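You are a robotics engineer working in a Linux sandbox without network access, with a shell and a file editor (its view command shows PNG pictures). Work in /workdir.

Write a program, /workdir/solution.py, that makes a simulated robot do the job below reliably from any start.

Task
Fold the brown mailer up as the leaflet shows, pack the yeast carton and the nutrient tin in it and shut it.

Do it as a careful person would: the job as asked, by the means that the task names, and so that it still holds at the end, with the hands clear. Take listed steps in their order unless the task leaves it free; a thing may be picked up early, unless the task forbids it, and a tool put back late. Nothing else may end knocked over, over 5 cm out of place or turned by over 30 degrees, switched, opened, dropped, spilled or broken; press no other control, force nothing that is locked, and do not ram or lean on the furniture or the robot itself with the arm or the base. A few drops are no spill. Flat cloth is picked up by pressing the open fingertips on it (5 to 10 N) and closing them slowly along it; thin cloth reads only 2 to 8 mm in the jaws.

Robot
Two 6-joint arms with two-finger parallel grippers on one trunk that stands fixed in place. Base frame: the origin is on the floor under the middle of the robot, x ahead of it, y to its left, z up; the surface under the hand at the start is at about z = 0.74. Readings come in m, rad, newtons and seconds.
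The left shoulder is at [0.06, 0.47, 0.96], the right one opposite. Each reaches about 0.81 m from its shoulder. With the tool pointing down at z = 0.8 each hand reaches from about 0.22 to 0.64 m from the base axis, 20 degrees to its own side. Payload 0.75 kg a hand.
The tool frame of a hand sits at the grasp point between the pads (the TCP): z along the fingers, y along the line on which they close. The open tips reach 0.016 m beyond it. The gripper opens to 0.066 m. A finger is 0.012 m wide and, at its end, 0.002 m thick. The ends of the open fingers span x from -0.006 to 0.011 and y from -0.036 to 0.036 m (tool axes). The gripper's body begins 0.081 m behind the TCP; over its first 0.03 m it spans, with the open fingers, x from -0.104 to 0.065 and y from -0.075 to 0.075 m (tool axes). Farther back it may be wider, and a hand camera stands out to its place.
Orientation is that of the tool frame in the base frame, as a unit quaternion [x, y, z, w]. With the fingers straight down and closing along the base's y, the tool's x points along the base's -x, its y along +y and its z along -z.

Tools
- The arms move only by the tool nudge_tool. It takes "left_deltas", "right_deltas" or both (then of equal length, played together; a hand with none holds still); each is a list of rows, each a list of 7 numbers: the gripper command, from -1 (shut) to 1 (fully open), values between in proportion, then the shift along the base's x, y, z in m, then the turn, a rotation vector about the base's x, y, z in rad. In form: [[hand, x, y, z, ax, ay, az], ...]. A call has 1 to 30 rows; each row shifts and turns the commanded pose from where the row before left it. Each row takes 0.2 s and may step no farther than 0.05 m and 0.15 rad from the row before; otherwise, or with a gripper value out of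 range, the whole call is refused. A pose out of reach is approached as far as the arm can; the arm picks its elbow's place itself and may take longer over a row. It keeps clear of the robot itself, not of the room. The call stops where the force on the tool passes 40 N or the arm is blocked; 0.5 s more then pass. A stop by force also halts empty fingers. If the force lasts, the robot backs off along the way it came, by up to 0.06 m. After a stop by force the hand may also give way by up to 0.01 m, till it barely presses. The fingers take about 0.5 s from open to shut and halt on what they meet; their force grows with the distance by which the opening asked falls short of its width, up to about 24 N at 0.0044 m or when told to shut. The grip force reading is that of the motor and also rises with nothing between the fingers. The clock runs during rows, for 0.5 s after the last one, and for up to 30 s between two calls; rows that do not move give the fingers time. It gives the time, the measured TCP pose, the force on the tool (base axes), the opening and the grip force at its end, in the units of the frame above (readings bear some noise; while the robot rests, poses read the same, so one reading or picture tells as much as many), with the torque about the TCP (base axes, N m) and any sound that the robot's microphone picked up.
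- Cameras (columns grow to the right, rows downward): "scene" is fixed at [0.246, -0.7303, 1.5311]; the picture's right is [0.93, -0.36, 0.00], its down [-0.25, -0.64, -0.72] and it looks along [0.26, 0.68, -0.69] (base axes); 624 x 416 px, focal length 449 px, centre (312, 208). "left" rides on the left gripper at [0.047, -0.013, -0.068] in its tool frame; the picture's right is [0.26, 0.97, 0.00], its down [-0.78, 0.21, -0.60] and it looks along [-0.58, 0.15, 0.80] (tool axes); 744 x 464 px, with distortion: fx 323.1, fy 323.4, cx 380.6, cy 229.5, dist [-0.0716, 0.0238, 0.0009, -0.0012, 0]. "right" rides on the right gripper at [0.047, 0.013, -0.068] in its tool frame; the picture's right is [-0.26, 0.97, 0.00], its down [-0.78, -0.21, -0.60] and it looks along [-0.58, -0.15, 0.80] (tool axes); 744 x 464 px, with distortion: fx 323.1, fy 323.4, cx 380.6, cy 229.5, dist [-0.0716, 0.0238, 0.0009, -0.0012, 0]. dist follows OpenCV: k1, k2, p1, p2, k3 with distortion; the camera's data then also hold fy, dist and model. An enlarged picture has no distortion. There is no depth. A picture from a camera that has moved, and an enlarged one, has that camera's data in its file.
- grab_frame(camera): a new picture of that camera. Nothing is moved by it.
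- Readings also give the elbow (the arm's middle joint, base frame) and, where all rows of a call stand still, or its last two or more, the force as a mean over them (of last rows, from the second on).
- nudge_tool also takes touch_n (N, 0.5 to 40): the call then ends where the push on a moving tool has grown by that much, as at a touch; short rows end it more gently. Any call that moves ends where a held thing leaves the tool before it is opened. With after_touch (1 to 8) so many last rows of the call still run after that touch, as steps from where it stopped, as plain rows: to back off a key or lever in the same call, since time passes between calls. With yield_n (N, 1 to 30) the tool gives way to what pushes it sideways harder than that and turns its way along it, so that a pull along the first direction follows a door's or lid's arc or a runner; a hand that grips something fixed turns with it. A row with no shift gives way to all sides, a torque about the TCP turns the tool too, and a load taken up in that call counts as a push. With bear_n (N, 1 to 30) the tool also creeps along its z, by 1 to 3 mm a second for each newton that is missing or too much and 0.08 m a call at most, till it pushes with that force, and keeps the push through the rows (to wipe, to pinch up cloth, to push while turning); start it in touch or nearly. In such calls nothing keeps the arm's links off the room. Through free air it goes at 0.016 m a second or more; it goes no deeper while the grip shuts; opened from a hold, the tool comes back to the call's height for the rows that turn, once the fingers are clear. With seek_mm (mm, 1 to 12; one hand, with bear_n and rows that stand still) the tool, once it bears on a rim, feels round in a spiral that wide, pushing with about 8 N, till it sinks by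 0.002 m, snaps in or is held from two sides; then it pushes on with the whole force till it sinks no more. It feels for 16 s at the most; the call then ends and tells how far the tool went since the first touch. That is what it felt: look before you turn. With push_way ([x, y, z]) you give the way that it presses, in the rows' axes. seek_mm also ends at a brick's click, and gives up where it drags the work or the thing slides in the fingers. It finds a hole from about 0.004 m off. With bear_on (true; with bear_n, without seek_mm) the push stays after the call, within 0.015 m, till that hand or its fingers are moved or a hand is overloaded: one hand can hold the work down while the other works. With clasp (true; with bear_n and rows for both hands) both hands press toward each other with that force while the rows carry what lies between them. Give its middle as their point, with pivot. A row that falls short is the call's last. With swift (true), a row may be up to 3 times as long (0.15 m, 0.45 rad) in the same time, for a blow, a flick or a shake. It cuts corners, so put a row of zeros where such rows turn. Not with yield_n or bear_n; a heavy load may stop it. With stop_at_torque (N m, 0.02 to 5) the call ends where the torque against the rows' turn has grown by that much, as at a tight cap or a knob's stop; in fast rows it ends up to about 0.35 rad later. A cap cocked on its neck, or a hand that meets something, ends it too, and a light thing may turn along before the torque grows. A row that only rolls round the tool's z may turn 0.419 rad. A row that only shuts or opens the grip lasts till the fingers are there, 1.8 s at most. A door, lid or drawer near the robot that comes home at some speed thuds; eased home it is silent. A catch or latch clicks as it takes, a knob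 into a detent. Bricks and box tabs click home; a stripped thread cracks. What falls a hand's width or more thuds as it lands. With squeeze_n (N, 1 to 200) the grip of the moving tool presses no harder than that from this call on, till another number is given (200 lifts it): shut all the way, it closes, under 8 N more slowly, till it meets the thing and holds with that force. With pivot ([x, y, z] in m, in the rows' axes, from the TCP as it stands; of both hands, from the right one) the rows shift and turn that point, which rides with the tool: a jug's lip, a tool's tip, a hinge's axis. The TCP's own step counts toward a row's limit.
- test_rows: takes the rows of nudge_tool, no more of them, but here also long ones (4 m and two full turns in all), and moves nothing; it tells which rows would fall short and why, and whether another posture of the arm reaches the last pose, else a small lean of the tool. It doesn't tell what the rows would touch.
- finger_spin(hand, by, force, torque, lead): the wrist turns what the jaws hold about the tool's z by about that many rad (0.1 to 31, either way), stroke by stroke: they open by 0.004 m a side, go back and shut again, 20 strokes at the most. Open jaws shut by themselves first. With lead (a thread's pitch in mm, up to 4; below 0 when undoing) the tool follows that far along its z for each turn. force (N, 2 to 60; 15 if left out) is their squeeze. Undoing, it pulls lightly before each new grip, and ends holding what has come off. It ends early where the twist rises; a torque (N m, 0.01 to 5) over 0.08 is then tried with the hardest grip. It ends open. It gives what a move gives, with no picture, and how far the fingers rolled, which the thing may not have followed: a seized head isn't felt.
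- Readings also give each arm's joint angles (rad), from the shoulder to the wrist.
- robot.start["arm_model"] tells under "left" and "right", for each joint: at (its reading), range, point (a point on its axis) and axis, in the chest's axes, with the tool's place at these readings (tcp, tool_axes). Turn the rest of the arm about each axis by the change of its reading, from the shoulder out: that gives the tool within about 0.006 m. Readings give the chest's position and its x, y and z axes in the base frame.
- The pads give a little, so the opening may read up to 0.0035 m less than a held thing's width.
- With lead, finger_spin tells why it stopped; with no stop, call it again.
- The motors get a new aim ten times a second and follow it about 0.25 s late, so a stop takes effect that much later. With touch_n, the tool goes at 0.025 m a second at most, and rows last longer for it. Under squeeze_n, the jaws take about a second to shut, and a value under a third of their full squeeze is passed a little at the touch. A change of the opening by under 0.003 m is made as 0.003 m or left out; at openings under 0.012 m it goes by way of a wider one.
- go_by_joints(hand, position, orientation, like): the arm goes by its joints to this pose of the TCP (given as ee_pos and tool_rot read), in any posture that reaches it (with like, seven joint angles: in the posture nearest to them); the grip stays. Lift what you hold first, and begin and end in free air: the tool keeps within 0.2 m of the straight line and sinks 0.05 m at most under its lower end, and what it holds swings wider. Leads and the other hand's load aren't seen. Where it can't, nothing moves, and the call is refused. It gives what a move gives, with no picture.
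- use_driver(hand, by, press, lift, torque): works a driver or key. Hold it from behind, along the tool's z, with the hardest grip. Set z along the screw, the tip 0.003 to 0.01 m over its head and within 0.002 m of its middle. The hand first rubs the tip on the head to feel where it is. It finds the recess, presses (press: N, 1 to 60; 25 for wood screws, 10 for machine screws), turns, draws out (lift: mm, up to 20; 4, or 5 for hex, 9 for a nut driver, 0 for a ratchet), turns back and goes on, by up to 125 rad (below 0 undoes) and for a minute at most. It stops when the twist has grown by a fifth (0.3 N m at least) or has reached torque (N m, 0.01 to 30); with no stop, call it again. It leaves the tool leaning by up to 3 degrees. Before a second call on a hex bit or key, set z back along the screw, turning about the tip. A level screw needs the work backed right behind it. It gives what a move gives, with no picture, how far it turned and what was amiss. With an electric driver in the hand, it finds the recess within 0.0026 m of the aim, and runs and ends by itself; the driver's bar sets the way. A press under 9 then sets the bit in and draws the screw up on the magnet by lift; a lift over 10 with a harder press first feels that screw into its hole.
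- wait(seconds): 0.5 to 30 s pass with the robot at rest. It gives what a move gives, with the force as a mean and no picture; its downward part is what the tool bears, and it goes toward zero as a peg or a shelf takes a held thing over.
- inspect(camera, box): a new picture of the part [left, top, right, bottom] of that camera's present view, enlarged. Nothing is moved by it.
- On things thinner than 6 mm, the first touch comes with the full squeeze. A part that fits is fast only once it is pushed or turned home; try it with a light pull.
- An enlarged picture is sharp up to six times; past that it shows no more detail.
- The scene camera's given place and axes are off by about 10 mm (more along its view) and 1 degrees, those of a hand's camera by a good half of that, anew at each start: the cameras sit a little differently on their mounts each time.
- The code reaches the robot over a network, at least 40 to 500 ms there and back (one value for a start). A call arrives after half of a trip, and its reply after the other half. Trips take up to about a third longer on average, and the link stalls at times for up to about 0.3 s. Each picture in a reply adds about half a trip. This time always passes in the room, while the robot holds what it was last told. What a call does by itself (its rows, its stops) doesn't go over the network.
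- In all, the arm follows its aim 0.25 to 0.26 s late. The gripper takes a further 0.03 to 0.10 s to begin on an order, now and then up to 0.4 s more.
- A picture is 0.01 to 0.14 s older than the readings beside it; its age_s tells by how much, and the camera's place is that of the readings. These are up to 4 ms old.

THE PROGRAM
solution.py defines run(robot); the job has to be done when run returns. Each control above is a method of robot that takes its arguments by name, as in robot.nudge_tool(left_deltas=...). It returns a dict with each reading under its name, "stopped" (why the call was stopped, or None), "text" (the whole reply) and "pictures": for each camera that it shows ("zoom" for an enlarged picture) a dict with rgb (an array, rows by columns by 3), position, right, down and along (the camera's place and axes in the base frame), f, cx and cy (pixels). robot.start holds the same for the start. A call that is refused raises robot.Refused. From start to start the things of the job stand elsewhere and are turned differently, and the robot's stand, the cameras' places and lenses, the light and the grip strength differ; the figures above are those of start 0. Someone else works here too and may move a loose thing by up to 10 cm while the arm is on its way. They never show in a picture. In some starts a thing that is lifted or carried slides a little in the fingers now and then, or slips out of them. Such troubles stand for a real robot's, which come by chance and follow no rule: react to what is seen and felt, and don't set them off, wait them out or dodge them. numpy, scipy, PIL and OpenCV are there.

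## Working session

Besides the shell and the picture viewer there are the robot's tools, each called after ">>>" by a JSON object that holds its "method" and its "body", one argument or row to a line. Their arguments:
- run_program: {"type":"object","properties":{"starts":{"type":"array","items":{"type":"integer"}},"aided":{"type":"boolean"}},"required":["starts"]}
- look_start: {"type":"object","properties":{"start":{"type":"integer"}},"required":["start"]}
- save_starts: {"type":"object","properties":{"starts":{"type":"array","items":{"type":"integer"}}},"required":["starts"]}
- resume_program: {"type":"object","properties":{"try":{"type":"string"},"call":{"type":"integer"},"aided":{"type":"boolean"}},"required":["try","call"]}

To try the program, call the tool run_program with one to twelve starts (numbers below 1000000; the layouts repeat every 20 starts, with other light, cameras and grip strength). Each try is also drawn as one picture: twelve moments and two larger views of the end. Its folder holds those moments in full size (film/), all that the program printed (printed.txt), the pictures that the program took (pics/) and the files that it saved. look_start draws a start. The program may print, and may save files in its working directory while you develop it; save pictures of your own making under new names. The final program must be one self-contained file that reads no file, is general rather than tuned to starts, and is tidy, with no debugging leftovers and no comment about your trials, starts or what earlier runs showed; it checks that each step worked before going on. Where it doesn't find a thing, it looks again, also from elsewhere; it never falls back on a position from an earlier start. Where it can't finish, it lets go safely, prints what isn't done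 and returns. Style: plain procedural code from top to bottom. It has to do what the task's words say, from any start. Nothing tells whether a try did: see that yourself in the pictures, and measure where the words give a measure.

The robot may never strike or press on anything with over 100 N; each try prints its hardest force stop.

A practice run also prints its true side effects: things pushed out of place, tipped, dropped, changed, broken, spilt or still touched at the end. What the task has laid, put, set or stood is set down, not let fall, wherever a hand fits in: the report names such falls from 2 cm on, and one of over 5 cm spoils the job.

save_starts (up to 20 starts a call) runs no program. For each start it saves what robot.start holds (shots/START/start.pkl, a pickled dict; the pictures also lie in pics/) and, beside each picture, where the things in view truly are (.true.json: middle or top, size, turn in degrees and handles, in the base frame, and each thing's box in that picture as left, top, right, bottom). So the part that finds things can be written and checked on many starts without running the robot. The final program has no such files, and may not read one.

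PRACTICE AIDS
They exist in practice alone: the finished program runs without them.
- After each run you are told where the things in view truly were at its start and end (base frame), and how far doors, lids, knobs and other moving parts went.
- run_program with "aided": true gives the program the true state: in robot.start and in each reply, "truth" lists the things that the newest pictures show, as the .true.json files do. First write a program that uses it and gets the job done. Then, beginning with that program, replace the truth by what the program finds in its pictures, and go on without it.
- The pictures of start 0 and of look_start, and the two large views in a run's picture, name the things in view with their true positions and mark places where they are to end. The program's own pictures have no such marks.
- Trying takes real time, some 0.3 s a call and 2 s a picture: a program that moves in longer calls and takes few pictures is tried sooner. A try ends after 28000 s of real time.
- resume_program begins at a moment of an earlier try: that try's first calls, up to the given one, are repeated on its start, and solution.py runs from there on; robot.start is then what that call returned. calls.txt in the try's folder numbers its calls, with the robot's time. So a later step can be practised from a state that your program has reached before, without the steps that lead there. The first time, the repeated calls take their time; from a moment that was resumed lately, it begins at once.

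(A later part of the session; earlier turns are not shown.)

```bash
cd /workdir && cat src/a_motion.py src/b_model.py
```

```text
"""Fold the mailer as its leaflet shows, pack the carton and the tin, and shut the lid.

Lengths are in metres, folds and leans in degrees. The mailer's frame has its origin on the table
under the middle of the base, u toward the lid, v to the left and z up.
"""
import re
from types import SimpleNamespace

import cv2
import numpy as np
from scipy.optimize import least_squares
from scipy.spatial.transform import Rotation

HANDS = ("left", "right")
SIDE = {"left": 1, "right": -1}
OTHER = {"left": "right", "right": "left"}
TABLE = 0.74
UP = np.array([0.0, 0.0, 1.0])

# What the program knows: the robot, its last reply, the arms, the mailer's pose and its folds.
S = SimpleNamespace(robot=None, reply=None, arm={}, place=None, fold={}, heard="")


class Unfinished(Exception):
    """A step could not be brought about."""


def turn(vector):
    return Rotation.from_rotvec(vector).as_matrix()


def turn_between(old, new):
    return Rotation.from_matrix(new @ old.T).as_rotvec()


def sin(degrees):
    return np.sin(np.radians(degrees))


def cos(degrees):
    return np.cos(np.radians(degrees))


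# ---------------------------------------------------------------- arms

JOINTS = [0, 1, 3, 4, 5, 6]
TIP = np.array([0.0, 0.0, 0.016])  # from the TCP to the middle between the fingertips
OPEN = 0.066
STIFFNESS = np.array([115, 160, 280, 70, 70, 20])  # N m per rad of lag behind the aim
STICTION = np.array([3, 16, 6, 3, 5, 3]) * 1e-3  # lag that a turning joint keeps
DEAD_BAND = np.array([1.2, 1.2, 1.5, 3, 2.5, 6]) * 1e-3
SAG = np.array([0, -18, -5, 0, 0, 0]) * 1e-3  # lag under the arm's own weight
SAG_DOUBT = np.array([4, 16, 12, 8, 8, 6]) * 1e-3
NO_LOAD = np.zeros(6)


def set_up_arm(hand):
    model = S.reply["arm_model"][hand]
    chest = np.array(S.reply["chest position"]).round(2)
    axes = np.array(model["axis"])[JOINTS]
    S.arm[hand] = SimpleNamespace(
        zero=np.array(model["at"])[JOINTS], limits=np.array(model["range"])[JOINTS],
        points=np.array(model["point"])[JOINTS] + chest, axes=axes / np.linalg.norm(axes, axis=1)[:, None],
        tcp=model["tcp"] + chest, tool=Rotation.from_matrix(np.transpose(model["tool_axes"])).as_matrix(),
        offset=np.zeros(6), mount=np.zeros(6), sag=SAG, gap=OPEN)
    restart_aim(hand)


def forward(arm, q):
    """Fingertip middle, tool axes and Jacobian at the joint angles q."""
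    R, t, points, axes = np.eye(3), np.zeros(3), [], []
    for point, axis, step in zip(arm.points, arm.axes, turn(arm.axes * (q - arm.zero)[:, None])):
        points.append(R @ point + t)
        axes.append(R @ axis)
        t, R = t + R @ (point - step @ point), R @ step
    p = R @ (arm.tcp + arm.tool @ TIP) + t
    return p, R @ arm.tool, np.vstack([np.cross(axes, p - np.array(points)).T, np.transpose(axes)])


def inverse(arm, p, R, q):
    for _ in range(40):
        at, axes, J = forward(arm, q)
        miss = np.r_[p - at, turn_between(axes, R)]
        if np.abs(miss).max() < 1e-5:
            return q
        step = np.linalg.solve(J.T @ J + 1e-6 * np.eye(6), J.T @ miss)
        q = q + step * min(1, 0.3 / np.abs(step).max())
    raise Unfinished("a pose lies out of the arm's reach")


def read_pose(hand):
    R = Rotation.from_quat(S.reply[hand + "_tool_rot"]).as_matrix()
    return S.reply[hand + "_ee_pos"] + R @ TIP, R


def motors(hand):
    return inverse(S.arm[hand], *read_pose(hand), np.array(S.reply[hand + "_joint angles"])[JOINTS])


def true_pose(hand):
    return forward(S.arm[hand], motors(hand) + S.arm[hand].offset)[:2]


def restart_aim(hand):
    """Take the arm as it stands for what it was told."""
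    arm = S.arm[hand]
    p, R = true_pose(hand)
    arm.told, arm.q, arm.stuck, arm.way = read_pose(hand), motors(hand), motors(hand), np.zeros(6)
    arm.goal = dict(p=p, R=R, gap=arm.gap, load=NO_LOAD)


def take_post(hand, p, R, wrist=1):
    """Go by the joints to a pose in free air, the wrist bent the usual way (1) or the other (-1).
    From then on the arm's commanded pose is known exactly."""
    arm = S.arm[hand]
    q = inverse(arm, p, R, np.array([0.8, 0.3, 1.4, 0, 1, 0]))
    if q[4] * wrist < 0:
        q[3:] = q[3] + np.pi, -q[4], q[5] + np.pi
    like = np.insert((q + np.pi) % (2 * np.pi) - np.pi, 2, 0)
    S.reply = S.robot.go_by_joints(hand=hand, position=(p - R @ TIP).tolist(), orientation=Rotation.from_matrix(R).as_quat().tolist(), like=like.tolist())
    restart_aim(hand)
    arm.told = (p, R)


def route(hand, *stops, step=0.04):
    """Evenly spaced waypoints through the stops; a stop names what changes of p, R, gap and load."""
    points, last = [], S.arm[hand].goal
    for stop in stops:
        goal = {**last, **stop}
        swing = turn_between(last["R"], goal["R"])
        pace = goal.pop("step", step)
        count = int(max(np.linalg.norm(goal["p"] - last["p"]) / pace, np.linalg.norm(swing) / min(0.13, 8 * pace),
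                        np.linalg.norm(goal["load"] - last["load"]) / 3) + 0.999) or 1
        for share in np.arange(1, count + 1) / count:
            point = {key: last[key] + (goal[key] - last[key]) * share for key in ("p", "gap", "load")}
            points.append(dict(point, R=turn(swing * share) @ last["R"], fold=goal.get("fold"), place=goal.get("place")))
        last = goal
    return points


def rows_for(hand, points):
    """Rows that aim past each waypoint by what the soft joints lag under friction, weight and load."""
    arm, rows = S.arm[hand], []
    for point in points:
        arm.q = inverse(arm, point["p"], point["R"], arm.q + arm.offset) - arm.offset
        ahead = arm.q - arm.stuck
        turning = (np.abs(ahead) > DEAD_BAND) | (ahead * arm.way > 1e-4)
        arm.way, arm.stuck = np.where(turning, np.sign(ahead), arm.way), np.where(turning, arm.q, arm.stuck)
        arm.turned |= turning
        torque = forward(arm, arm.q)[2].T @ point["load"]
        p, R, _ = forward(arm, arm.stuck + arm.sag + STICTION * arm.way + torque / STIFFNESS)
        shift, swing = p - R @ TIP - arm.told[0] + arm.told[1] @ TIP, turn_between(arm.told[1], R)
        count = int(max(np.linalg.norm(shift) / 0.049, np.linalg.norm(swing) / 0.149)) + 1
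        grip = np.clip(2 * point["gap"] / OPEN - 1, -1, 1)
        rows += [np.r_[grip, shift / count, swing / count].tolist()] * count
        arm.told, arm.goal, arm.gap = (p, R), point, point["gap"]
    return rows


def follow(routes, rest=0, **options):
    """Play the hands' routes together and rest for so many rows. Card that slides in the jaws is no reason to stop."""
    for hand in routes:
        S.arm[hand].turned = np.zeros(6, bool)
    rows = {hand: rows_for(hand, points) for hand, points in routes.items()}
    count = max(map(len, rows.values())) + rest
    for own in rows.values():
        own += [[own[-1][0]] + [0.0] * 6] * (count - len(own))
    for first in range(0, count, 30):
        S.reply = S.robot.nudge_tool(**{hand + "_deltas": own[first:first + 30] for hand, own in rows.items()}, **options)
        S.heard += S.reply["text"]
        if S.reply["stopped"] or "out of reach" in S.reply["text"]:
            for hand in routes:
                restart_aim(hand)
            slid = re.search(r"row (\d+).*left the tool", S.reply["stopped"] or "")
            if not slid:
                raise Unfinished("a hand was stopped on its way")
            done = first + int(slid[1]) - 1
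            return follow({hand: points[min(done, len(points) - 1):] for hand, points in routes.items()}, rest, **options)


def move(hand, *stops, step=0.04, rest=0, **options):
    return follow({hand: route(hand, *stops, step=step)}, rest, **options)


def settle(*hands, within=0.001):
    """In free air, learn the arms' sag from where they rest, and correct until they are at their goals."""
    for _ in range(4):
        off = []
        for hand in hands:
            arm, q = S.arm[hand], motors(hand)
            arm.sag = np.clip(arm.sag + 0.7 * arm.turned * (arm.stuck - q), SAG - SAG_DOUBT, SAG + SAG_DOUBT)
            arm.stuck, arm.turned = q, np.zeros(6, bool)
            if np.linalg.norm(true_pose(hand)[0] - arm.goal["p"]) > within:
                off.append(hand)
        if not off:
            return
        follow({hand: [S.arm[hand].goal] for hand in off}, rest=1)


def arrive(hand, *stops, within=0.001):
    move(hand, *stops, rest=2)
    settle(hand, within=within)


def attitude(heading, lean=(0, 0)):
    """Tool pointing down, its camera looking toward heading, then leant so that the fingers point
    by lean = (along x, along y) degrees away from the vertical."""
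    down = np.diag([-1.0, 1.0, -1.0])
    return turn(np.radians([lean[1], -lean[0], 0])) @ turn(UP * np.radians(heading)) @ down


# ---------------------------------------------------------------- the mailer's shape

BOARD = 0.0029


def arc(u, v, radius, start, end, count):
    return [(u + radius * cos(a), v + radius * sin(a)) for a in np.linspace(start, end, count)]


def die_cut():
    """Each panel's parent, a point of its crease, the way it extends and its outline (given in mm)."""
    def mirrored(half, by):
        return half + [(u * by[0], v * by[1]) for u, v in half[::-1]]

    panels = {"base": (None, (0, 0), (1, 0), mirrored([(-61.5, 93.3), (61.5, 93.3)], (1, -1)))}
    for name, parent, u, half in (
            ("front", "base", -61.5, [(-61.5, 90), (-121.7, 90)] + arc(-121.7, 0, 10.6, 90, 15, 4)),
            ("back", "base", 61.5, [(61.5, 90), (121.7, 90), (121.7, 83.6), (122.8, 83.6)]),
            ("lid", "back", 122.8, [(122.8, 82), (242.4, 82)]),
            ("tuck", "lid", 242.4, [(242.4, 76.9)] + arc(274.5, 56, 20.9, 90, 0, 5))):
        panels[name] = (parent, (u, 0), (np.sign(u), 0), mirrored(half, (1, -1)))
    ear = [(64.4, 90), (64.4, 142.4), (68, 146.4), (103.9, 146.4), (117.6, 121.6), (119.5, 90)]
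    wing = [(124.2, 82), (130, 98.9), (143.7, 113.3), (158.2, 123.8), (174.9, 133.1), (216.3, 133.1), (234.2, 82)]
    inner = [(58.4, 161.1), (55.5, 218.7), (43.8, 218.7), (42.2, 221.8), (22.2, 221.8), (20.6, 218.7)]
    for hand, s in SIDE.items():
        for name, parent, outline in (
                ("front ear", "front", [(-u, v) for u, v in ear]), ("back ear", "back", ear), ("wing", "lid", wing),
                ("outer", "base", mirrored([(61.5, 93.3), (62.6, 99), (62.6, 154.1)], (-1, 1))),
                ("top", hand + " outer", mirrored([(58.4, 154.1), (58.4, 161.1)], (-1, 1))),
                ("inner", hand + " top", mirrored(inner, (-1, 1)))):
            panels[hand + " " + name] = (parent, (0, s * outline[0][1]), (0, s), [(u, s * v) for u, v in outline])
    return {name: SimpleNamespace(parent=parent, crease=np.r_[at, 0] / 1000, way=np.r_[way, 0.0], outline=np.array(outline) / 1000)
            for name, (parent, at, way, outline) in panels.items()}


PANELS = die_cut()
NAMES = list(PANELS)
SLOTS = [np.array([(19.3, 83.8), (45.1, 83.8), (45.1, 88.6), (19.3, 88.6)]) * (a, b) / 1000 for a in (1, -1) for b in (1, -1)]
SHAPES = list(enumerate(panel.outline for panel in PANELS.values()))


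def chart_cell(points):
    return np.clip(np.round((points[..., :2] + (0.13, 0.23)) * 4000), 0, (1759, 1839)).astype(np.int32)


def draw_chart():
    """The flat blank as a raster of panel numbers."""
    chart = np.full((1840, 1760), -1, np.int16)
    for number, outline in SHAPES + [(-1, slot) for slot in SLOTS]:
        cv2.fillPoly(chart, [chart_cell(outline)], number)
    return chart


CHART = draw_chart()


def panel_at(points):
    cell = chart_cell(points)
    return CHART[cell[..., 1], cell[..., 0]]


def sample_edges():
    """Points along the cut edges, with their panel, their direction and their outward normal."""
    rows = []
    for number, outline in SHAPES + [(0, slot) for slot in SLOTS]:
        for a, b in zip(outline, np.roll(outline, -1, 0)):
            length = np.linalg.norm(b - a)
            count, along = round(length / 0.003), (b - a) / length
            for point in a + np.outer((np.arange(count) + 0.5) / max(count, 1), b - a):
                for out in (along[::-1] * (1, -1), along[::-1] * (-1, 1)):
                    if panel_at(point + 0.0007 * out) < 0:
                        rows.append(np.r_[point, 0, along, 0, out, 0, number])
    rows = np.array(rows)
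    return SimpleNamespace(at=rows[:, :3], along=rows[:, 3:6], out=rows[:, 6:9], panel=rows[:, 9].astype(int))


EDGES = sample_edges()


def box_axes(place=None):
    return turn(UP * (S.place if place is None else place)[2])


def spot(u, v, z=0.0):
    """A point of the mailer's frame in the robot's."""
    return np.r_[S.place[:2], TABLE] + box_axes() @ (u, v, z)


def panel_poses(place, fold):
    """For each panel, the rotation and shift that take it from the flat blank to where it is."""
    poses = {"base": (box_axes(place), np.r_[place[:2], TABLE + BOARD / 2])}
    for name in NAMES[1:]:
        panel = PANELS[name]
        R, t = poses[panel.parent]
        bend = turn(np.radians(fold[name]) * np.array([panel.way[1], -panel.way[0], 0]))
        poses[name] = (R @ bend, t + R @ (panel.crease - bend @ panel.crease))
    return np.array([R for R, _ in poses.values()]), np.array([t for _, t in poses.values()])


def cast(origin, rays, poses):
    """The first panel that each ray meets (-1 for none), and how far away."""
    first, nearest = np.full(len(rays), -1), np.full(len(rays), 9.0)
    for number, (R, t) in enumerate(zip(*poses)):
        o, d = (origin - t) @ R, rays @ R
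        far = (np.sign(o[2]) * BOARD / 2 - o[2]) / (d[:, 2] + 1e-12)
        hit = (panel_at(o + d * far[:, None]) == number) & (far > 0) & (far < nearest)
        first[hit], nearest[hit] = number, far[hit]
    return first, nearest
```

```bash
cd /workdir && cat src/e_fold.py src/f_lid.py
```

```text
# ---------------------------------------------------------------- ways to fold

def finger_skin():
    """Points on the shut fingers, measured from their tip."""
    ring = np.array([(a, b) for a in np.linspace(-1, 1, 7) for b in np.linspace(-1, 1, 5) if max(abs(a), abs(b)) == 1])
    return np.vstack([np.c_[ring * (0.006 + 0.33 * back, 0.0025 + 0.31 * back), np.full(len(ring), -back)]
                      for back in np.arange(0, 0.066, 0.001)])


SKIN = finger_skin()


def panel_pose(name, folds):
    rotations, shifts = panel_poses(S.place, {**S.fold, **folds})
    return rotations[NAMES.index(name)], shifts[NAMES.index(name)]


def between(keys, step):
    """Rows of numbers between the key rows, at most step apart in their first column."""
    keys = np.array(keys, float)
    rows = [np.linspace(a, b, int(abs(b[0] - a[0]) / step) + 2)[1:] for a, b in zip(keys, keys[1:])]
    return np.vstack([keys[:1]] + rows)


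def sprung(top):
    """The fold at which a crease rests after it has been held at top."""
    return 0.62 * (top - 5.5)


def backed(pose, by, **more):
    """The pose drawn back along its fingers."""
    return dict(pose, p=pose["p"] - by * pose["R"][:, 2], **more)


def hold(hand, u, v, heading, lean=(0, 0), gap=OPEN, force=16):
    """Press the mailer on the table with the tips of the open fingers."""
    down = dict(p=spot(u, v, BOARD + 0.006 * sin(np.hypot(*lean))), R=grip_pose(heading, lean), gap=gap)
    arrive(hand, dict(down, p=down["p"] - 0.09 * down["R"][:, 2]), dict(p=down["p"] + 0.01 * UP, step=0.02), within=0.002)
    move(hand, dict(down, step=0.004), dict(load=pressing(force)))


def work(hand, *stops, rest=0, **options):
    """Move one hand while the other, which holds the mailer down, braces against its push."""
    points, held, braces = route(hand, *stops), S.arm[OTHER[hand]].goal, []
    for point in points:
        push = point["load"] + pushing(point["load"][:3], point["p"] - held["p"]) * (0, 0, 0, 1, 1, 1)
        braces.append(dict(held, load=np.where((1, 1, 0, 0, 0, 1), -0.7 * push, held["load"])))
    return follow({hand: points, OTHER[hand]: braces}, rest, **options)


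def let_go(hand):
    goal = S.arm[hand].goal
    move(hand, dict(load=NO_LOAD), dict(p=goal["p"] - 0.07 * goal["R"][:, 2], step=0.02))


def toe_past(hand, point, way):
    """How far the pad of the finger that faces along way has got past the point."""
    p, R = true_pose(hand)
    toe = p - R[:, 1] * np.sign(R[:, 1] @ way) * S.reply[hand + "_finger_gap"] / 2
    print('toe', (local(toe) * 1000), 'past %.1f' % ((toe - point) @ way * 1000), 'g%.1f/%.0f' % (S.reply[hand + '_finger_gap'] * 1000, S.reply[hand + '_finger_force']))
    return (toe - point) @ way


def glance(hand, loose=()):
    """Correct the mailer's place, and the loose folds, by what this hand's camera sees."""
    fit = fit_mailer([look(hand)], S.place, S.fold, dict(loose), (0.003, 0.0003, 0.002), (16, 10, 6, 4, 3))
    print('glance', (fit.place - S.place) * [1000, 1000, 57.3], np.array([fit.fold[n] for n in dict(loose)]), fit.count, round(fit.share, 2), angs())
    if fit.count > 60 and fit.share > 0.6:
        S.place, S.fold = fit.place, fit.fold


def lever(hand, crease, edge, heading, clear, top=45):
    """Break a flat panel's crease: one finger presses inside it, the other takes the cut edge, and the hand tips over."""
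    way = PANELS[crease].way

    def posed(angle, weight, lifting, gap=None):
        R, t = panel_pose(crease, {crease: angle})
        pad = spot(*(np.r_[edge, BOARD] + (clear - OPEN) * way)) + 0.002 * sin(angle) * UP
        span = R @ np.r_[edge, -0.0012] + t - pad
        half = span / np.linalg.norm(span) * (gap or np.linalg.norm(span)) / 2
        tool = grip_pose(heading, np.degrees(np.arctan2(span[2], span @ box_axes() @ way)) * way[:2])
        return dict(p=pad + half, R=tool, gap=gap or 0.045, load=pushing(-weight * UP, -half) + pushing(lifting * R[:, 2], half), fold={crease: angle})

    flat = posed(0, 0, 0, OPEN)
    arrive(hand, dict(flat, p=flat["p"] + 0.07 * UP), dict(p=flat["p"] + 0.03 * UP, step=0.02), within=0.003)
    glance(hand)
    flat = posed(0, 0, 0, OPEN)
    arrive(hand, dict(flat, p=flat["p"] + 0.007 * UP, step=0.01))
    toe_past(hand, spot(*edge), -box_axes() @ way)
    move(hand, dict(flat, step=0.003), posed(0, 15, 0, OPEN))
    toe_past(hand, spot(*edge), -box_axes() @ way)
    for lifting in (0, 3, 6):
        move(hand, posed(0, 15, lifting), rest=4, squeeze_n=10)
        if toe_past(hand, spot(*edge), -box_axes() @ way) > -0.0005:
            break
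    move(hand, *[posed(angle, 15, np.interp(angle, (0, 10, 30), (1, 4, 2))) for angle in np.r_[1.5, 3, 6, np.arange(10, top + 1, 5)]], rest=2)
    look(hand)
    rep(top, hand)
    end = posed(top, 0, 0, OPEN)
    move(hand, dict(gap=OPEN), end, dict(p=end["p"] - 0.03 * end["R"][:, 2], step=0.01), dict(p=end["p"] + 0.1 * UP, R=flat["R"], step=0.03), squeeze_n=200)
    S.fold[crease] = 18


def pry(hand, crease, panel, edge, way, facing, bite, top):
    """Raise a panel: the closing finger bites on its cut edge, along way, and lifts it by friction."""
    way = np.r_[way, 0] / np.linalg.norm(way)

    def rim(angle):
        R, t = panel_pose(panel, {crease: angle})
        return R @ np.r_[edge, -BOARD / 2] + t

    def posed(angle, gap, force, clear=0.004):
        tool = grip_pose(np.degrees(np.arctan2(way[1], way[0])) + facing, 10 * way[:2])
        inward = box_axes() @ (way * cos(10) + UP * sin(10))
        toe = rim(angle) + under * tool[:, 2] - clear * box_axes() @ way
        return dict(p=toe + inward * OPEN / 2, R=tool, gap=gap, load=pushing(box_axes() @ force, -inward * OPEN / 2), fold={crease: angle})

    under = 0
    beside = posed(S.fold[crease], OPEN, 0 * UP)
    arrive(hand, dict(beside, p=beside["p"] + 0.06 * UP), dict(p=beside["p"] + 0.03 * UP, step=0.02), within=0.003)
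    glance(hand, {crease: 4})
    start = S.fold[crease]
    under = np.clip(rim(start)[2] - TABLE, 0, 0.018)
    beside = posed(start, OPEN, 0 * UP)
    arrive(hand, backed(beside, 0.02 + under), backed(beside, 0.006 + under, step=0.01), within=0.0015)
    move(hand, dict(beside, step=0.003), posed(start, OPEN, -4 * UP * (under < 0.004)), rest=1)
    work(hand, posed(start, 0.03, 0.5 * bite * way), rest=8, squeeze_n=bite / 2)
    top = top if under > 0.004 else 32
    for part in np.array_split(np.r_[start + 1, start + 2, np.arange(start + 4, top + 1, 4)], 1 + (top > 40)):
        work(hand, *[dict(posed(angle, 0.03, 0.5 * bite * way + UP), step=0.005) for angle in part], rest=3)
        look(hand);rep('pry', hand)
    move(hand, {}, rest=18 * (top > 40))
    work(hand, *[posed(angle, OPEN, 0 * UP, 0.008) for angle in np.linspace(top, 0.5 * top, 5)], squeeze_n=200)
    move(hand, dict(p=S.arm[hand].goal["p"] + box_axes() @ (0, 0.05 * SIDE[hand], 0.02), step=0.02))
    S.fold[crease] = 8 if top < 40 else 24


def sweep(hand, crease, panel, edge, heading, bite, end, sway=(0, 0), deep=0.012, way=None):
    """Raise a panel with the pad of one open finger, first by friction on its cut edge, then from behind."""
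    start, length = S.fold[crease], (edge - PANELS[crease].crease[:2]) @ PANELS[crease].way[:2]
    way = -PANELS[crease].way if way is None else np.r_[way, 0]
    first = np.clip(length * sin(start) - 0.001, 0, deep)

    def posed(angle, force, clear=0.0):
        R, t = panel_pose(panel, {crease: angle})
        tilt = np.interp(angle, (40, 90), (8, 0))
        aslant = np.interp(angle, (50, 150), sway)
        tool = grip_pose(heading, (tilt * way + aslant * np.cross(UP, way))[:2])
        inward = box_axes() @ (way * cos(tilt) + UP * sin(tilt))
        under = np.interp(angle, (45, 90), (first, max(deep, 0.015))) * (-tool[:, 2] if angle + tilt < 90 else -R @ way)
        toe = R @ np.r_[edge, -BOARD / 2] + t - under - clear * box_axes() @ way + 0.005 * abs(sin(aslant)) * UP
        return dict(p=toe + inward * OPEN / 2, R=tool, gap=OPEN, load=pushing(box_axes() @ force, -inward * OPEN / 2), fold={crease: angle})

    beside = posed(start, 0 * UP, 0.005 + 0.3 * first)
    arrive(hand, backed(beside, 0.07), backed(beside, 0.008, step=0.02), within=0.002)
    work(hand, dict(beside, step=0.003), dict(posed(start, 0 * UP, 0.002), step=0.003))
    for a0, a1 in ((0, 100), (100, 170)):
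        if a0 < end and a1 > start:
            work(hand, *[posed(angle, bite * (np.interp(angle, (15, 45), (1, 0.7)) * way + np.interp(angle, (0, 10, 40, 90, 150), (0, 0.5, 0.3, 0, -0.8)) * UP))
                 for angle in np.linspace(max(a0, start), min(end, a1), 16)[1:]], rest=2)
            look(hand);rep(min(end, a1), hand)
    move(hand, {}, rest=20 * (end > 60))
    back = [posed(angle, 0 * UP, 0.004) for angle in np.linspace(end, 0.5 * end, 6)]
    work(hand, *back, dict(p=back[-1]["p"] + 0.08 * UP, step=0.02))
    S.fold[crease] = sprung(end - 10)


def pinching(panel, folds, at, toward, facing):
    """The hand's pose with a panel between its pads: the tips at a point of the flat blank, the fingers pointing toward."""
    R, t = panel_pose(panel, folds)
    y, z = facing * UP, np.array([cos(toward), sin(toward), 0])
    return dict(p=R @ np.r_[at, 0] + t, R=R @ np.c_[np.cross(y, z), y, z], fold=folds)


def pinch(hand, panel, at, toward, facing, loose, as_if={}):
    """Take a standing panel between the pads, the hand turned as if the folds were as given."""
    R = pinching(panel, as_if, at, toward, facing)["R"]
    before = backed(dict(pinching(panel, {}, at, toward, facing), R=R), 0.045, gap=0.03)
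    arrive(hand, dict(before, p=before["p"] + 0.06 * UP), before, within=0.003)
    glance(hand, loose)
    arrive(hand, dict(pinching(panel, {}, at, toward, facing), R=R, step=0.01), within=0.0015)
    move(hand, dict(gap=0), rest=4)


def unpinch(hand):
    move(hand, dict(load=NO_LOAD), dict(gap=0.024), rest=3)
    free = backed(S.arm[hand].goal, 0.025)
    move(hand, dict(free, step=0.015), dict(p=free["p"] + 0.06 * UP))


def twist(hand, panel, at, toward, facing, top):
    """Pinch a flap, turn it about its crease, hold it there to set, and ease it back to where it rests."""
    def posed(angle):
        return pinching(panel, {panel: angle}, at, toward, facing)

    pinch(hand, panel, at, toward, facing, {PANELS[panel].parent: 3, panel: 5})
    move(hand, *map(posed, np.linspace(S.fold[panel], top, 24)), rest=18)
    rep(top, hand)
    move(hand, *map(posed, np.linspace(top, sprung(top), 9)))
    unpinch(hand)
    S.fold[panel] = sprung(top)


def hold_front(hand):
    """Hold the tray down by its front wall, which is set upright by it."""
    grip = (-0.097, SIDE[hand] * 0.04), -SIDE[hand] * 28, -SIDE[hand]
    pinch(hand, "front", *grip, {"front": 4}, {"front": 92})
    move(hand, dict(pinching("front", {"front": 90}, *grip), step=0.004), dict(load=pressing(12)))


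def hold_back(hand):
    """Hold the back wall upright, and the tray down, by the ear on the hand's own side."""
    s, ear = SIDE[hand], hand + " back ear"
    grip = (0.089, s * 0.131), 180 + s * 37, s
    pinch(hand, ear, *grip, {"back": 5, ear: 5}, {"back": 88})
    move(hand, dict(pinching(ear, {"back": 90, ear: 78}, *grip), step=0.004), dict(load=pressing(12)))


def against(panel, folds, at, R):
    """Where the tip of the shut fingers is when they touch the panel's outer face, with the tip over the point at."""
    axes, t = panel_pose(panel, folds)
    skin = SKIN @ R.T @ axes + np.r_[at, 0]
    over = panel_at(skin) == NAMES.index(panel)
    return axes @ np.r_[at, -skin[over, 2].max(initial=0) - BOARD / 2] + t, axes[:, 2]


def push(hand, panel, at, R, top, force):
    """Fold a flap further with the shut fingers, hold it there to set, and ease it back."""
    def posed(angle, clear=0.0):
        p, inward = against(panel, {panel: angle}, at, R)
        return dict(p=p - clear * inward, R=R, gap=0, load=pushing(force * inward * (clear == 0)), fold={panel: angle})

    beside = backed(posed(S.fold[panel], 0.009), 0.04)
    arrive(hand, dict(beside, p=beside["p"] + 0.06 * UP), beside, within=0.003)
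    glance(hand, {PANELS[panel].parent: 3, panel: 8})
    arrive(hand, dict(posed(S.fold[panel], 0.009), step=0.02), within=0.002)
    work(hand, *map(posed, np.linspace(S.fold[panel], top, 18)), rest=18)
    back = [posed(angle, 0.006) for angle in np.linspace(top, 0.55 * top, 8)]
    free = backed(back[-1], 0.04, step=0.02)
    work(hand, *back, free, dict(p=free["p"] + 0.06 * UP))
    S.fold[panel] = sprung(top)


def fold_ear(hand, wall, top=150):
    s, ear = SIDE[hand], f"{hand} {wall} ear"
    if wall == "front":
        twist(hand, ear, (-0.0995, s * 0.132), s * 12, -s, top)
    else:
        push(hand, ear, (0.081, s * 0.136), grip_pose(-s * 90, (0, -s * 44)), 92, 2)
        push(hand, ear, (0.082, s * 0.136), grip_pose(-s * 90, (25, 14 * (hand == "right"))), top, 1)


def side_pose(hand, v, z, lean, gap):
    """The pose with the pad of the finger on the hand's own side ending at (v, z), the hand leant to that side."""
    s = SIDE[hand]
    middle = spot(-0.032, s * (v - cos(lean) * gap / 2), z + sin(lean) * gap / 2)
    return dict(p=middle, R=box_axes() @ attitude(0, (0, -s * lean)) @ turn((0, np.radians(-10 * (hand == "right")), 0)), gap=gap)


def side_folds(hand, wall, slope, bow):
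    """A side's folds, from the outer wall's angle, the inner wall's slope and the fold of its own crease."""
    return {hand + " outer": wall, hand + " top": slope - wall - bow, hand + " inner": bow}


def side_point(hand, folds, v):
    """Where a point of the inner wall's underside is, as (v, z) on the hand's own side."""
    R, t = panel_pose(hand + " inner", folds)
    return ((R @ (0, SIDE[hand] * v, -BOARD / 2) + t - spot(0, 0)) @ box_axes() * (0, SIDE[hand], 1))[1:]


def at_tab(hand, folds, lean, under, gap, clear=0.0, force=(0, 0)):
    """The pose with the outer finger's pad on the tab's edge, its tip under past it, pushing with force (inward, up)."""
    toe = side_point(hand, folds, 0.2218) - under * np.array([sin(lean), cos(lean)]) + (clear, 0)
    return dict(side_pose(hand, *toe, lean, gap), fold=folds, load=pushing(box_axes() @ (0, -SIDE[hand] * force[0], force[1])))


def pry_side(hand):
    """Bite on the tab of the flat inner wall and lift it by friction, so that it rests off the table."""
    beside = at_tab(hand, {}, 12, 0, OPEN, 0.004)
    arrive(hand, backed(beside, 0.09), backed(beside, 0.04), within=0.003)
    glance(hand)
    beside = at_tab(hand, {}, 12, 0, OPEN, 0.004)
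    arrive(hand, backed(beside, 0.007, step=0.015), within=0.0015)
    move(hand, dict(beside, step=0.003), at_tab(hand, {}, 12, 0, OPEN, 0.004, (0, -4)), rest=1)
    work(hand, dict(at_tab(hand, {}, 12, 0, OPEN, 0.004, (4, 0)), gap=0.04), rest=8, squeeze_n=4)
    keys = between([(0, 0, 0, 12, 0.058), (34, 4, 15, 14, 0.056), (49, 4, 16, 20, 0.045), (66, 4, 14, 32, 0.04)], 2)
    for part in np.array_split(keys, 2):
        work(hand, *[dict(at_tab(hand, side_folds(hand, wall, slope, bow), lean, 0, gap, force=(3, 1)), gap=0.04, step=0.005)
                     for slope, wall, bow, lean, gap in part], rest=1)
    move(hand, {}, rest=10)
    move(hand, dict(gap=OPEN), squeeze_n=200)
    move(hand, dict(backed(at_tab(hand, side_folds(hand, 0, 35, 5), 20, 0, OPEN, 0.006), 0.03), step=0.01))
    S.fold.update(side_folds(hand, 0, 26, 2))


def raise_side(hand):
    """Sweep the inner wall up, pinch it, and draw the outer wall upright by it."""
    outer, top, inner = (f"{hand} {name}" for name in ("outer", "top", "inner"))
    arrive(hand, backed(at_tab(hand, {}, 15, 0, OPEN, 0.006), 0.04), within=0.003)
    glance(hand, {top: 8})
    wall, bow, slope = S.fold[outer], S.fold[inner], S.fold[outer] + S.fold[top] + S.fold[inner]

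    def posed(slope, lean, under, gap, wall=wall, **more):
        return at_tab(hand, side_folds(hand, wall, slope, bow), lean, under, gap, **more)

    under = np.clip(side_point(hand, {}, 0.2218)[1] - 0.002, 0, 0.016)
    beside = posed(slope, 15, under, OPEN, clear=0.006)
    arrive(hand, backed(beside, under + 0.008, step=0.015), within=0.002)
    move(hand, dict(beside, step=0.004))
    work(hand, *[posed(*key, force=(1.5, 0.5)) for key in between([(slope, 15, under, OPEN), (max(slope, 48) + 1, 20, 0.018, 0.045), (max(slope, 68) + 2, 20, 0.026, 0.016)], 3)], rest=1)
    move(hand, dict(posed(70, 20, 0.026, BOARD), gap=0), rest=4)
    look(OTHER[hand]);rep('pinched', hand)
    if S.reply[hand + "_finger_gap"] < 0.0008:
        raise Unfinished("the inner wall was missed")
    work(hand, *[dict(posed(70 + angle * 0.18, 20 - angle * 0.18, 0.026, BOARD, angle, force=(1.5 * sin(angle), 1.5 * cos(angle))), gap=0)
                 for angle in np.linspace(wall, 80, 18)], rest=8)
    look(OTHER[hand]);rep(80, hand)
    move(hand, *[dict(posed(slope, 90 - slope, 0.026, BOARD, angle), gap=0) for angle, slope in np.linspace((80, 84), (44, 70), 6)])
    move(hand, dict(gap=0.03), rest=3)
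    move(hand, backed(S.arm[hand].goal, 0.045, step=0.015))
    S.fold.update(side_folds(hand, 42, 66, bow))


def roll(hand):
    """Push the inner wall over with one finger while the other backs the outer wall, then shut the jaws on both."""
    s, (outer, top, inner) = SIDE[hand], (f"{hand} {name}" for name in ("outer", "top", "inner"))

    def leading(v, z, lean, gap):
        middle = spot(-0.018, s * (v + cos(lean) * gap / 2), z - sin(lean) * gap / 2)
        return dict(p=middle, R=box_axes() @ attitude(180, (0, -s * lean)) @ turn((0, np.radians(10), 0)), gap=gap)

    first = leading(*side_point(hand, {}, 0.2218) + (0.018, -0.02), 3, OPEN)
    above = dict(first, p=first["p"] + 0.06 * UP)
    arrive(hand, dict(above, R=grip_pose(-s * 90)), above, first, within=0.003)
    keys = ((0.100, 0.100, 8, OPEN, 75, 15, 5), (0.072, 0.100, 13, OPEN, 90, 20, 10), (0.053, 0.087, 16, OPEN, 90, 45, 18), (0.044, 0.070, 18, OPEN, 90, 64, 20),
            (0.040, 0.053, 15, 0.058, 90, 83, 20), (0.045, 0.032, 8, 0.051, 90, 93, 35), (0.056, 0.020, 3, 0.039, 90, 93, 52), (0.067, 0.015, 0, 0.028, 90, 93, 68))
    work(hand, *[dict(leading(*key), step=0.006, fold={outer: a, top: b, inner: c}) for *key, a, b, c in keys])
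    move(hand, dict(leading(0.085, 0.018, 0, 0.01), gap=0.004, step=0.004, fold={top: 80, inner: 100}), rest=3)
    look(hand);rep('shut', hand)
    move(hand, dict(gap=0.016), rest=2)
    move(hand, dict(gap=0), rest=6, squeeze_n=13)
    move(hand, dict(p=S.arm[hand].goal["p"] - 0.005 * UP, load=pressing(12), step=0.002), rest=2)
    look(hand);rep('stroke', hand)
    move(hand, dict(load=NO_LOAD), squeeze_n=200)
    move(hand, dict(gap=0.04), rest=2)
    S.fold.update({outer: 90, top: 90, inner: 90})
    ridge = leading(0.0868, 0.064, 0, 0)
    move(hand, dict(leading(0.069, 0.085, 0, 0.04), step=0.015), dict(gap=0), rest=2)
    arrive(hand, dict(ridge, p=ridge["p"] + 0.008 * UP), within=0.002)
    move(hand, dict(ridge, step=0.004), dict(load=pressing(24)), rest=3)
    look(hand);rep('ridge', hand)
    move(hand, dict(load=NO_LOAD), dict(p=ridge["p"] + 0.03 * UP), dict(p=spot(-0.04, s * 0.17, 0.15)), dict(R=grip_pose(-s * 90)))


def fold_wing(hand, top=160):
    """Pinch a wing and turn it square to the lid, then push it on with the outer finger, so that it rests square."""
    s, wing, lid = SIDE[hand], hand + " wing", S.fold["lid"]
    grip = (0.193, s * 0.118), 180 + s * 25, -s
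    pinch(hand, wing, *grip, {"lid": 4})
    lid = S.fold["lid"]
    move(hand, *[pinching(wing, {wing: angle}, *grip) for angle in np.linspace(S.fold[wing], 92, 16)])
    R = S.arm[hand].goal["R"]
    look(hand);rep('twisted', hand)

    def pushed(angle, gap=0.04):
        folds = {wing: angle, "lid": lid + 12 * min(0, cos(angle))}
        axes, t = panel_pose(wing, folds)
        inward = box_axes() @ (0.006 * min(0, cos(angle)), -s * gap / 2, 0)
        return dict(p=axes @ np.r_[grip[0], -BOARD / 2] + t + inward, R=R, gap=gap, fold=folds)

    move(hand, dict(gap=0.012), pushed(92))
    work(hand, *map(pushed, np.linspace(92, top, 12)), rest=18)
    look(hand);rep('pushed', hand)
    work(hand, *map(pushed, np.linspace(top, 75, 9)))
    free = backed(S.arm[hand].goal, 0.05, step=0.02)
    move(hand, free, dict(p=free["p"] + box_axes() @ (-0.03, s * 0.06, 0.03)))
    S.fold.update({wing: sprung(top), "lid": lid})


def crease_tuck(hand, top=62):
    """Pinch the tuck flap and turn it past the point where its crease gives."""
    grip = (0.268, SIDE[hand] * 0.045), 180, SIDE[hand]
    pinch(hand, "tuck", *grip, {"lid": 4})
    lid = S.fold["lid"]
    move(hand, *[pinching("tuck", {"tuck": angle, "lid": lid - 0.12 * angle}, *grip) for angle in np.linspace(0, top, 14)], rest=8)
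    look(hand);rep('tuck', hand)
    move(hand, *[pinching("tuck", {"tuck": angle, "lid": lid - 0.12 * (angle - 30)}, *grip) for angle in np.linspace(top, 30, 6)])
    unpinch(hand)
    S.fold.update(tuck=30, lid=lid)


def hold_rim(hand, u, v, heading, lean):
    """Press the tray on the table with the shut fingers on top of a wall."""
    down = dict(p=spot(u, v, 0.0635), R=grip_pose(heading, lean), gap=0)
    arrive(hand, backed(down, 0.06), dict(p=down["p"] + 0.008 * UP, step=0.02))
    move(hand, dict(down, step=0.004), dict(load=pressing(16)))


def straddling(hand, lid, tuck, lean):
    """The pose with the front fingertip on the tuck flap and the other one at the lid."""
    folds = {"lid": lid, "tuck": tuck}
    (axes, t), (lid_axes, lid_t) = panel_pose("tuck", folds), panel_pose("lid", folds)
    R, across = grip_pose(SIDE[hand] * 90, (lean, 0)), box_axes() @ (cos(lean), 0, sin(lean))
    front = axes @ (0.2764, SIDE[hand] * 0.02, -BOARD / 2) + t
    gap = ((lid_t - front) @ lid_axes[:, 2] - BOARD / 2) / (across @ lid_axes[:, 2]) + np.interp(lid, (10, 22), (0.015, 0))
    return dict(p=front + across * gap / 2, R=R, gap=gap, fold=folds)


def shut_lid(hand):
    """One fingertip folds the tuck flap and leads it inside the front wall, the other pushes the lid down after it."""
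    def on_lid(lid, lean, gap, force=0):
        axes, t = panel_pose("lid", {"lid": lid})
        p = axes @ (0.205, SIDE[hand] * 0.02, -BOARD / 2) + t - box_axes() @ (cos(lean), 0, sin(lean)) * gap / 2
        return dict(p=p, R=grip_pose(SIDE[hand] * 90, (lean, 0)), gap=gap, load=pressing(force), fold={"lid": lid, "tuck": 90 + (90 - lid) * 0.4})

    lid, tuck = S.fold["lid"], S.fold["tuck"]
    first = straddling(hand, lid, tuck, 14)
    first["p"] += box_axes() @ (0.008, 0, 0.004)
    arrive(hand, backed(first, 0.045), first, within=0.002)
    for keys in ([(0, lid, tuck, 14), (12, max(lid, 12), 75, 8), (20, 24, 95, 0)], [(20, 24, 95, 0), (30, 46, 102, 4), (40, 62, 110, 18)], [(40, 62, 110, 18), (45, 71, 106, 22)]):
        work(hand, *[straddling(hand, *key[1:]) for key in between(keys, 1)], rest=1)
        look(hand);peek(0, 0, 0.06, 160);rep('lid', hand)
    work(hand, dict(on_lid(72, 18, 0.06, 1), step=0.005), *[on_lid(angle, 10, OPEN, 2) for angle in np.linspace(75, 92, 7)], on_lid(92, 10, OPEN, 6), rest=15)
    look(hand);peek(0, 0, 0.06, 160);rep('shut', hand)
    let_go(hand)
```

```bash
cd /workdir && cat src/c_vision.py src/d_prepare.py
```

```text
# ---------------------------------------------------------------- seeing

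def box_corners(x, y, z):
    return np.array([(a, b, c) for a in x for b in y for c in z], float)


def hand_hulls(gap):
    """Convex pieces of a hand, measured from the middle between its fingertips: two fingers, then the body."""
    fingers = [np.vstack([box_corners((-wide, wide), (s * gap / 2, s * (gap / 2 + thick)), (z,))
                          for z, wide, thick in ((0, 0.006, 0.003), (-0.066, 0.03, 0.028), (-0.097, 0.035, 0.045))])
               for s in (1, -1)]
    return fingers + [box_corners((-0.104, 0.065), (-0.075, 0.075), (-0.097, -0.16)),
                      box_corners((-0.05, 0.05), (-0.05, 0.05), (-0.16, -0.25))]


def pixels(view, points):
    x, y, z = np.moveaxis((points - view.origin) @ view.axes, -1, 0)
    x, y = x / np.maximum(z, 1e-3), y / np.maximum(z, 1e-3)
    r = np.minimum(x * x + y * y, 2.5)
    k1, k2, p1, p2, _ = view.dist
    gain = 1 + k1 * r + k2 * r * r
    bent = np.stack([x * gain + 2 * p1 * x * y + p2 * (r + 2 * x * x), y * gain + 2 * p2 * x * y + p1 * (r + 2 * y * y)], -1)
    return np.where(z[..., None] > 0.01, bent * view.K.diagonal()[:2] + view.K[:2, 2], -999)


def rays_through(view, points):
    flat = cv2.undistortPointsIter(points.reshape(-1, 1, 2).astype(float), view.K, view.dist, None, None, (3, 12, 1e-6))
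    return np.c_[flat[:, 0], np.ones(len(flat))] @ view.axes.T


def pick(image, points, outside=0):
    points = np.atleast_2d(points.T).T.astype(np.float32)
    grid = points if points.ndim == 3 else points[:, None]
    values = cv2.remap(image, grid[..., 0], grid[..., 1], cv2.INTER_LINEAR, borderValue=outside)
    return values if points.ndim == 3 else values[:, 0]


def camera_pose(view, offset, mount):
    p, R, _ = forward(S.arm[view.camera], view.q + offset)
    return p + R @ (view.seat + mount[:3]), R @ turn(mount[3:]) @ view.seat_axes


def make_view(camera, picture):
    """A picture with its camera's best known pose, a measure of brownness and a mask of the hands."""
    rgb = picture["rgb"].astype(np.float32)
    warmth = np.clip(rgb[..., 0] - rgb[..., 2], 0, None)
    view = SimpleNamespace(
        camera=camera, rgb=rgb, origin=np.array(picture["position"]), dist=np.array(picture.get("dist", np.zeros(5))),
        axes=Rotation.from_matrix(np.c_[picture["right"], picture["down"], picture["along"]]).as_matrix(),
        K=np.array([[picture["f"], 0, picture["cx"]], [0, picture.get("fy", picture["f"]), picture["cy"]], [0, 0, 1]]),
        brown=np.minimum(rgb[..., 0], 20 + 5 * warmth), hidden=np.zeros(rgb.shape[:2], np.uint8))
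    if camera in HANDS:
        p, R = read_pose(camera)
        view.q, view.seat, view.seat_axes = motors(camera), (view.origin - p) @ R, R.T @ view.axes
        view.origin, view.axes = camera_pose(view, S.arm[camera].offset, S.arm[camera].mount)
    for hand in HANDS:
        p, R = true_pose(hand)
        for hull in hand_hulls(S.reply[hand + "_finger_gap"])[:2 if hand == camera else 4]:
            cloud = np.vstack([hull[:, None] * share + hull * (1 - share) for share in (0.25, 0.5)]).reshape(-1, 3)
            corners = pixels(view, cloud @ R.T + p)
            corners = corners[corners[:, 0] != -999]
            if len(corners):
                outline = cv2.convexHull(np.clip(corners, -4000, 4000).astype(np.int32))
                cv2.fillConvexPoly(view.hidden, outline, 1)
                cv2.polylines(view.hidden, [outline], True, 1, 14)
    return view


def look(camera):
    return make_view(camera, S.robot.grab_frame(camera=camera)["pictures"][camera])


def is_card(rgb):
    r, g, b = np.moveaxis(rgb, -1, 0)
    return (r > 45) & (r - b > 0.17 * r) & (g > 0.6 * r) & (g < 1.04 * r) & (g > b)


def edge_points(poses, origin, which):
    """Edge samples on the faces that look toward origin, with their directions and outward normals."""
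    R, t = poses[0][EDGES.panel[which]], poses[1][EDGES.panel[which]]
    at, along, out = (np.einsum("nij,nj->ni", R, part[which]) for part in (EDGES.at, EDGES.along, EDGES.out))
    facing = np.sign(np.sum((origin - at - t) * R[:, :, 2], 1))
    return at + t + R[:, :, 2] * facing[:, None] * BOARD / 2, along, out


def match_edges(view, poses, reach):
    """Find the card's rim in the picture, within reach pixels of where it should show against the table."""
    at, along, out = edge_points(poses, view.origin, slice(None))
    p = pixels(view, at)
    which = np.flatnonzero(pick(view.hidden, p, outside=1) == 0)
    if not len(which):
        return SimpleNamespace(which=which, at=p[:0], normal=p[:0], sought=0)
    p, tangent = p[which], pixels(view, at[which] + 1e-4 * along[which]) - p[which]
    tangent /= np.linalg.norm(tangent, axis=1)[:, None] + 1e-12
    normal = tangent[:, ::-1] * (1, -1)
    normal *= np.sign(np.sum(normal * (pixels(view, at[which] + 1e-4 * out[which]) - p), 1))[:, None]
    free = cast(view.origin, rays_through(view, p - 2 * normal), poses)[0] == EDGES.panel[which]
    free &= cast(view.origin, rays_through(view, p + 3 * normal), poses)[0] < 0
    steps = np.arange(-reach - 2, reach + 2.1, 0.5)
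    line = p[:, None] + normal[:, None] * steps[:, None]
    profile = sum(pick(view.brown, line + tangent[:, None] * aside) for aside in (-1.5, 0, 1.5)) / 3
    drop = (profile[:, :-4] - profile[:, 4:]) * (pick(view.hidden, line[:, 2:-2], outside=1) == 0)
    best = np.clip(np.argmax(drop * (1 - 0.3 * (steps[2:-2] / reach) ** 2), 1), 1, drop.shape[1] - 2)
    a, b, c = (drop[np.arange(len(best)), best + k] for k in (-1, 0, 1))
    shift = steps[best + 2] - 0.35 + 0.5 * np.clip(0.5 * (a - c) / np.minimum(a - 2 * b + c, -1e-6), -1, 1)
    found = free & (b > 12)
    return SimpleNamespace(which=which[found], at=(p + normal * shift[:, None])[found], normal=normal[found], sought=free.sum())


def fit_mailer(views, place, fold, loose, slack, reaches):
    """Fit the mailer's place and the loose folds to the views. loose gives each fold's doubt in degrees, slack
    that of the place and of the cameras' positions and axes. The views keep their fitted poses."""
    names = list(loose)
    doubt = np.r_[slack[0], slack[0], 6 * slack[0], [loose[name] for name in names], np.tile(np.repeat(slack[1:], 3), len(views))]
    given = [(view.origin, view.axes) for view in views]

    def apply(x):
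        for view, (origin, axes), change in zip(views, given, x[3 + len(names):].reshape(-1, 6)):
            view.origin, view.axes = origin + change[:3], turn(change[3:]) @ axes
        return place + x[:3], {**fold, **{name: fold[name] + change for name, change in zip(names, x[3:])}}

    def misses(x):
        poses = panel_poses(*apply(x * doubt))
        return np.concatenate([np.sum((pixels(view, edge_points(poses, view.origin, m.which)[0]) - m.at) * m.normal, 1)
                               for view, m in zip(views, matches)])

    x = np.zeros(len(doubt))
    for reach in reaches:
        poses = panel_poses(*apply(x * doubt))
        matches = [match_edges(view, poses, reach) for view in views]
        miss = misses(x)
        J = np.array([(misses(x + 1e-3 * unit) - miss) / 1e-3 for unit in np.eye(len(x))]).T
        step = np.zeros(len(x))
        for width in (0.7, 0.5, 0.3, 0.2):
            weight = 0.25 / (1 + ((miss + J @ step) / (reach * width)) ** 2) ** 2
            step = -np.linalg.solve(J.T @ (J * weight[:, None]) + np.eye(len(x)), J.T @ (weight * miss) + x)
        x = x + step
    near = np.abs(misses(x)) < 1.2
    hits = np.bincount(EDGES.panel[np.concatenate([m.which for m in matches])[near]], minlength=len(NAMES))
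    place, fold = apply(x * doubt)
    return SimpleNamespace(place=place, fold=fold, hits=dict(zip(NAMES, hits)), count=near.sum(),
                           share=near.sum() / max(1, sum(m.sought for m in matches)))


def find_blank(views):
    """Search the table for the flat blank's shape."""
    cell = 0.004
    x, y = np.meshgrid(np.arange(-0.2, 0.9, cell), np.arange(-0.7, 0.7, cell), indexing="ij")
    votes = np.zeros(x.shape, np.float32)
    for view in views:
        p = pixels(view, np.stack([x, y, np.full(x.shape, TABLE)], -1))
        trust = 1 if view.camera in HANDS else 0.3
        votes += trust * np.where(is_card(pick(view.rgb, p)), 1, -0.5) * (pick(view.hidden, p, outside=1) == 0)
    around = np.stack(np.meshgrid(*[np.arange(-80, 81) * cell] * 2, 0, indexing="ij"), -1)[:, :, 0]
    best = (-np.inf, None)
    for yaw in np.radians(np.arange(-90, 91, 3)):
        shape = (panel_at(around @ turn(UP * yaw)) >= 0).astype(np.float32)
        score = cv2.matchTemplate(votes, 1.5 * shape - 0.5 * cv2.dilate(shape, np.ones((11, 11))), cv2.TM_CCORR)
        i, j = np.unravel_index(score.argmax(), score.shape)
        if score[i, j] > best[0]:
            best = (score[i, j], np.array([x[i + 80, 0], y[0, j + 80], yaw]))
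    return best[1]


def calibrate(views):
    """From views of the flat blank, find each arm's joint offsets, each camera's seat and the blank's place."""
    seen = []
    for view in views:
        fit = fit_mailer([view], S.place, S.fold, {}, (1e-6, 0.02, 0.1), (40, 30, 20, 12, 8, 5, 3, 3))
        if fit.count > 120 and fit.share > 0.75:
            seen.append(view)
    if min(sum(view.camera == hand for view in seen) for hand in HANDS) < 4:
        return False
    doubt = np.r_[np.tile(np.r_[0.012, 0.008, 0.008, 0.03, 0.015, 0.02, [0.004] * 3, [0.008] * 3], 2), 0.02, 0.02, 0.05]
    middle = spot(0, 0)

    def misses(x):
        y, parts = x * doubt, [0.4 * x]
        for view in seen:
            own = y[12 * HANDS.index(view.camera):]
            origin, axes = camera_pose(view, own[:6], own[6:12])
            moved = turn(UP * y[26])
            error = turn_between(moved @ view.axes, axes)
            shift = origin - (middle + moved @ (view.origin - middle) + (y[24], y[25], 0))
            parts += [1000 * (shift + np.cross(error, 0.13 * axes[:, 2])), 100 * error]
        return np.concatenate(parts)

    y = least_squares(misses, np.zeros(27), loss="soft_l1").x * doubt
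    for hand, own in zip(HANDS, y[:24].reshape(2, 12)):
        arm = S.arm[hand]
        arm.offset, arm.mount = own[:6], own[6:]
        arm.goal = dict(arm.goal, **dict(zip("pR", forward(arm, arm.q + arm.offset))))
    S.place = S.place + y[24:]
    return True


# ---------------------------------------------------------------- getting ready

NEAR_PLACE, FAR_PLACE, LEFT_PLACE, MID_PLACE = np.array([(0.332, 0.07, 0), (0.383, 0.125, 0), (0.33, 0.15, 0), (0.36, 0.09, 0)])


def grip_pose(heading, lean=(0, 0)):
    """An attitude given in the mailer's frame."""
    return box_axes() @ attitude(heading, lean)


def pushing(force, arm=(0, 0, 0)):
    """The load of a force put out at the end of arm, counted from between the fingertips."""
    return np.r_[force, np.cross(arm, force)]


def pressing(force):
    return pushing(-force * UP)


def aside(hand):
    return dict(p=np.array([0.28, SIDE[hand] * 0.27 + 0.06, TABLE + 0.2]), R=attitude(-SIDE[hand] * 60), gap=OPEN)


def locate_blank():
    follow({hand: route(hand, aside(hand)) for hand in HANDS}, rest=2)
    views = [look(camera) for camera in ("scene",) + HANDS]
    S.place = find_blank(views)
    fit = fit_mailer(views[1:], S.place, S.fold, {}, (0.02, 0.006, 0.03), (30, 20, 12, 8, 5, 3))
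    S.place = fit.place
    return fit.count > 150 and fit.share > 0.6


def slide_blank(place):
    """Press the blank with both hands and slide it to where both reach what comes next."""
    start, flat = S.place, max(S.fold.values()) < 30
    if flat:
        holds = {hand: turn(-UP * start[2] / 2) @ (-0.02, s * 0.1, BOARD) for hand, s in SIDE.items()}
    else:
        holds = {hand: (-0.015, s * 0.135, BOARD) for hand, s in SIDE.items()}
    follow({hand: route(hand, dict(p=spot(*holds[hand]) + 0.07 * UP, R=attitude(0 if flat else -s * 90, (0, -s * 8)), gap=0),
                        dict(p=spot(*holds[hand]) + 0.015 * UP)) for hand, s in SIDE.items()}, rest=2)
    settle(*HANDS, within=0.003)
    stops = {hand: [dict(p=spot(*holds[hand]), step=0.004, place=start), dict(load=pressing(6))] for hand in HANDS}
    count = int(max(np.linalg.norm(place[:2] - start[:2]) / 0.006, abs(start[2]) / 0.04)) + 1
    for share in np.arange(1, count + 1) / count:
        S.place = start + (place - start) * share
        for hand in HANDS:
            way = spot(*holds[hand]) - stops[hand][0]["p"]
            drag = np.r_[3 * way / (np.linalg.norm(way) + 0.005), 0, 0, 0]
            stops[hand].append(dict(p=spot(*holds[hand]), load=pressing(6) + drag, place=S.place))
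    follow({hand: route(hand, *stops[hand]) for hand in HANDS}, rest=2)
    follow({hand: route(hand, dict(load=NO_LOAD), dict(p=spot(*holds[hand]) + 0.07 * UP, step=0.015)) for hand in HANDS})


# Fingertip place (u, v, z), heading and lean of the left hand for each calibration view; the right hand mirrors them.
SURVEY = (((-0.05, 0.16, 0.13), -45, (0, 0)), ((-0.06, 0.13, 0.07), 0, (-15, -25)), ((0.04, 0.19, 0.08), -90, (25, 10)),
          ((0.12, 0.13, 0.10), -150, (10, -10)), ((0.05, 0.13, 0.07), -100, (-15, -25)), ((0.0, 0.2, 0.07), -70, (5, -40)))


def survey():
    views = []
    for (u, v, z), heading, lean in SURVEY:
        follow({hand: route(hand, dict(p=spot(u, s * v, z), R=grip_pose(s * heading, (lean[0], s * lean[1])), gap=OPEN))
                for hand, s in SIDE.items()}, rest=4)
        views += [look(hand) for hand in HANDS]
    return views


def begin(robot):
    S.robot, S.reply, S.fold = robot, robot.start, dict.fromkeys(NAMES[1:], 0.0)
    for hand in HANDS:
        set_up_arm(hand)
```

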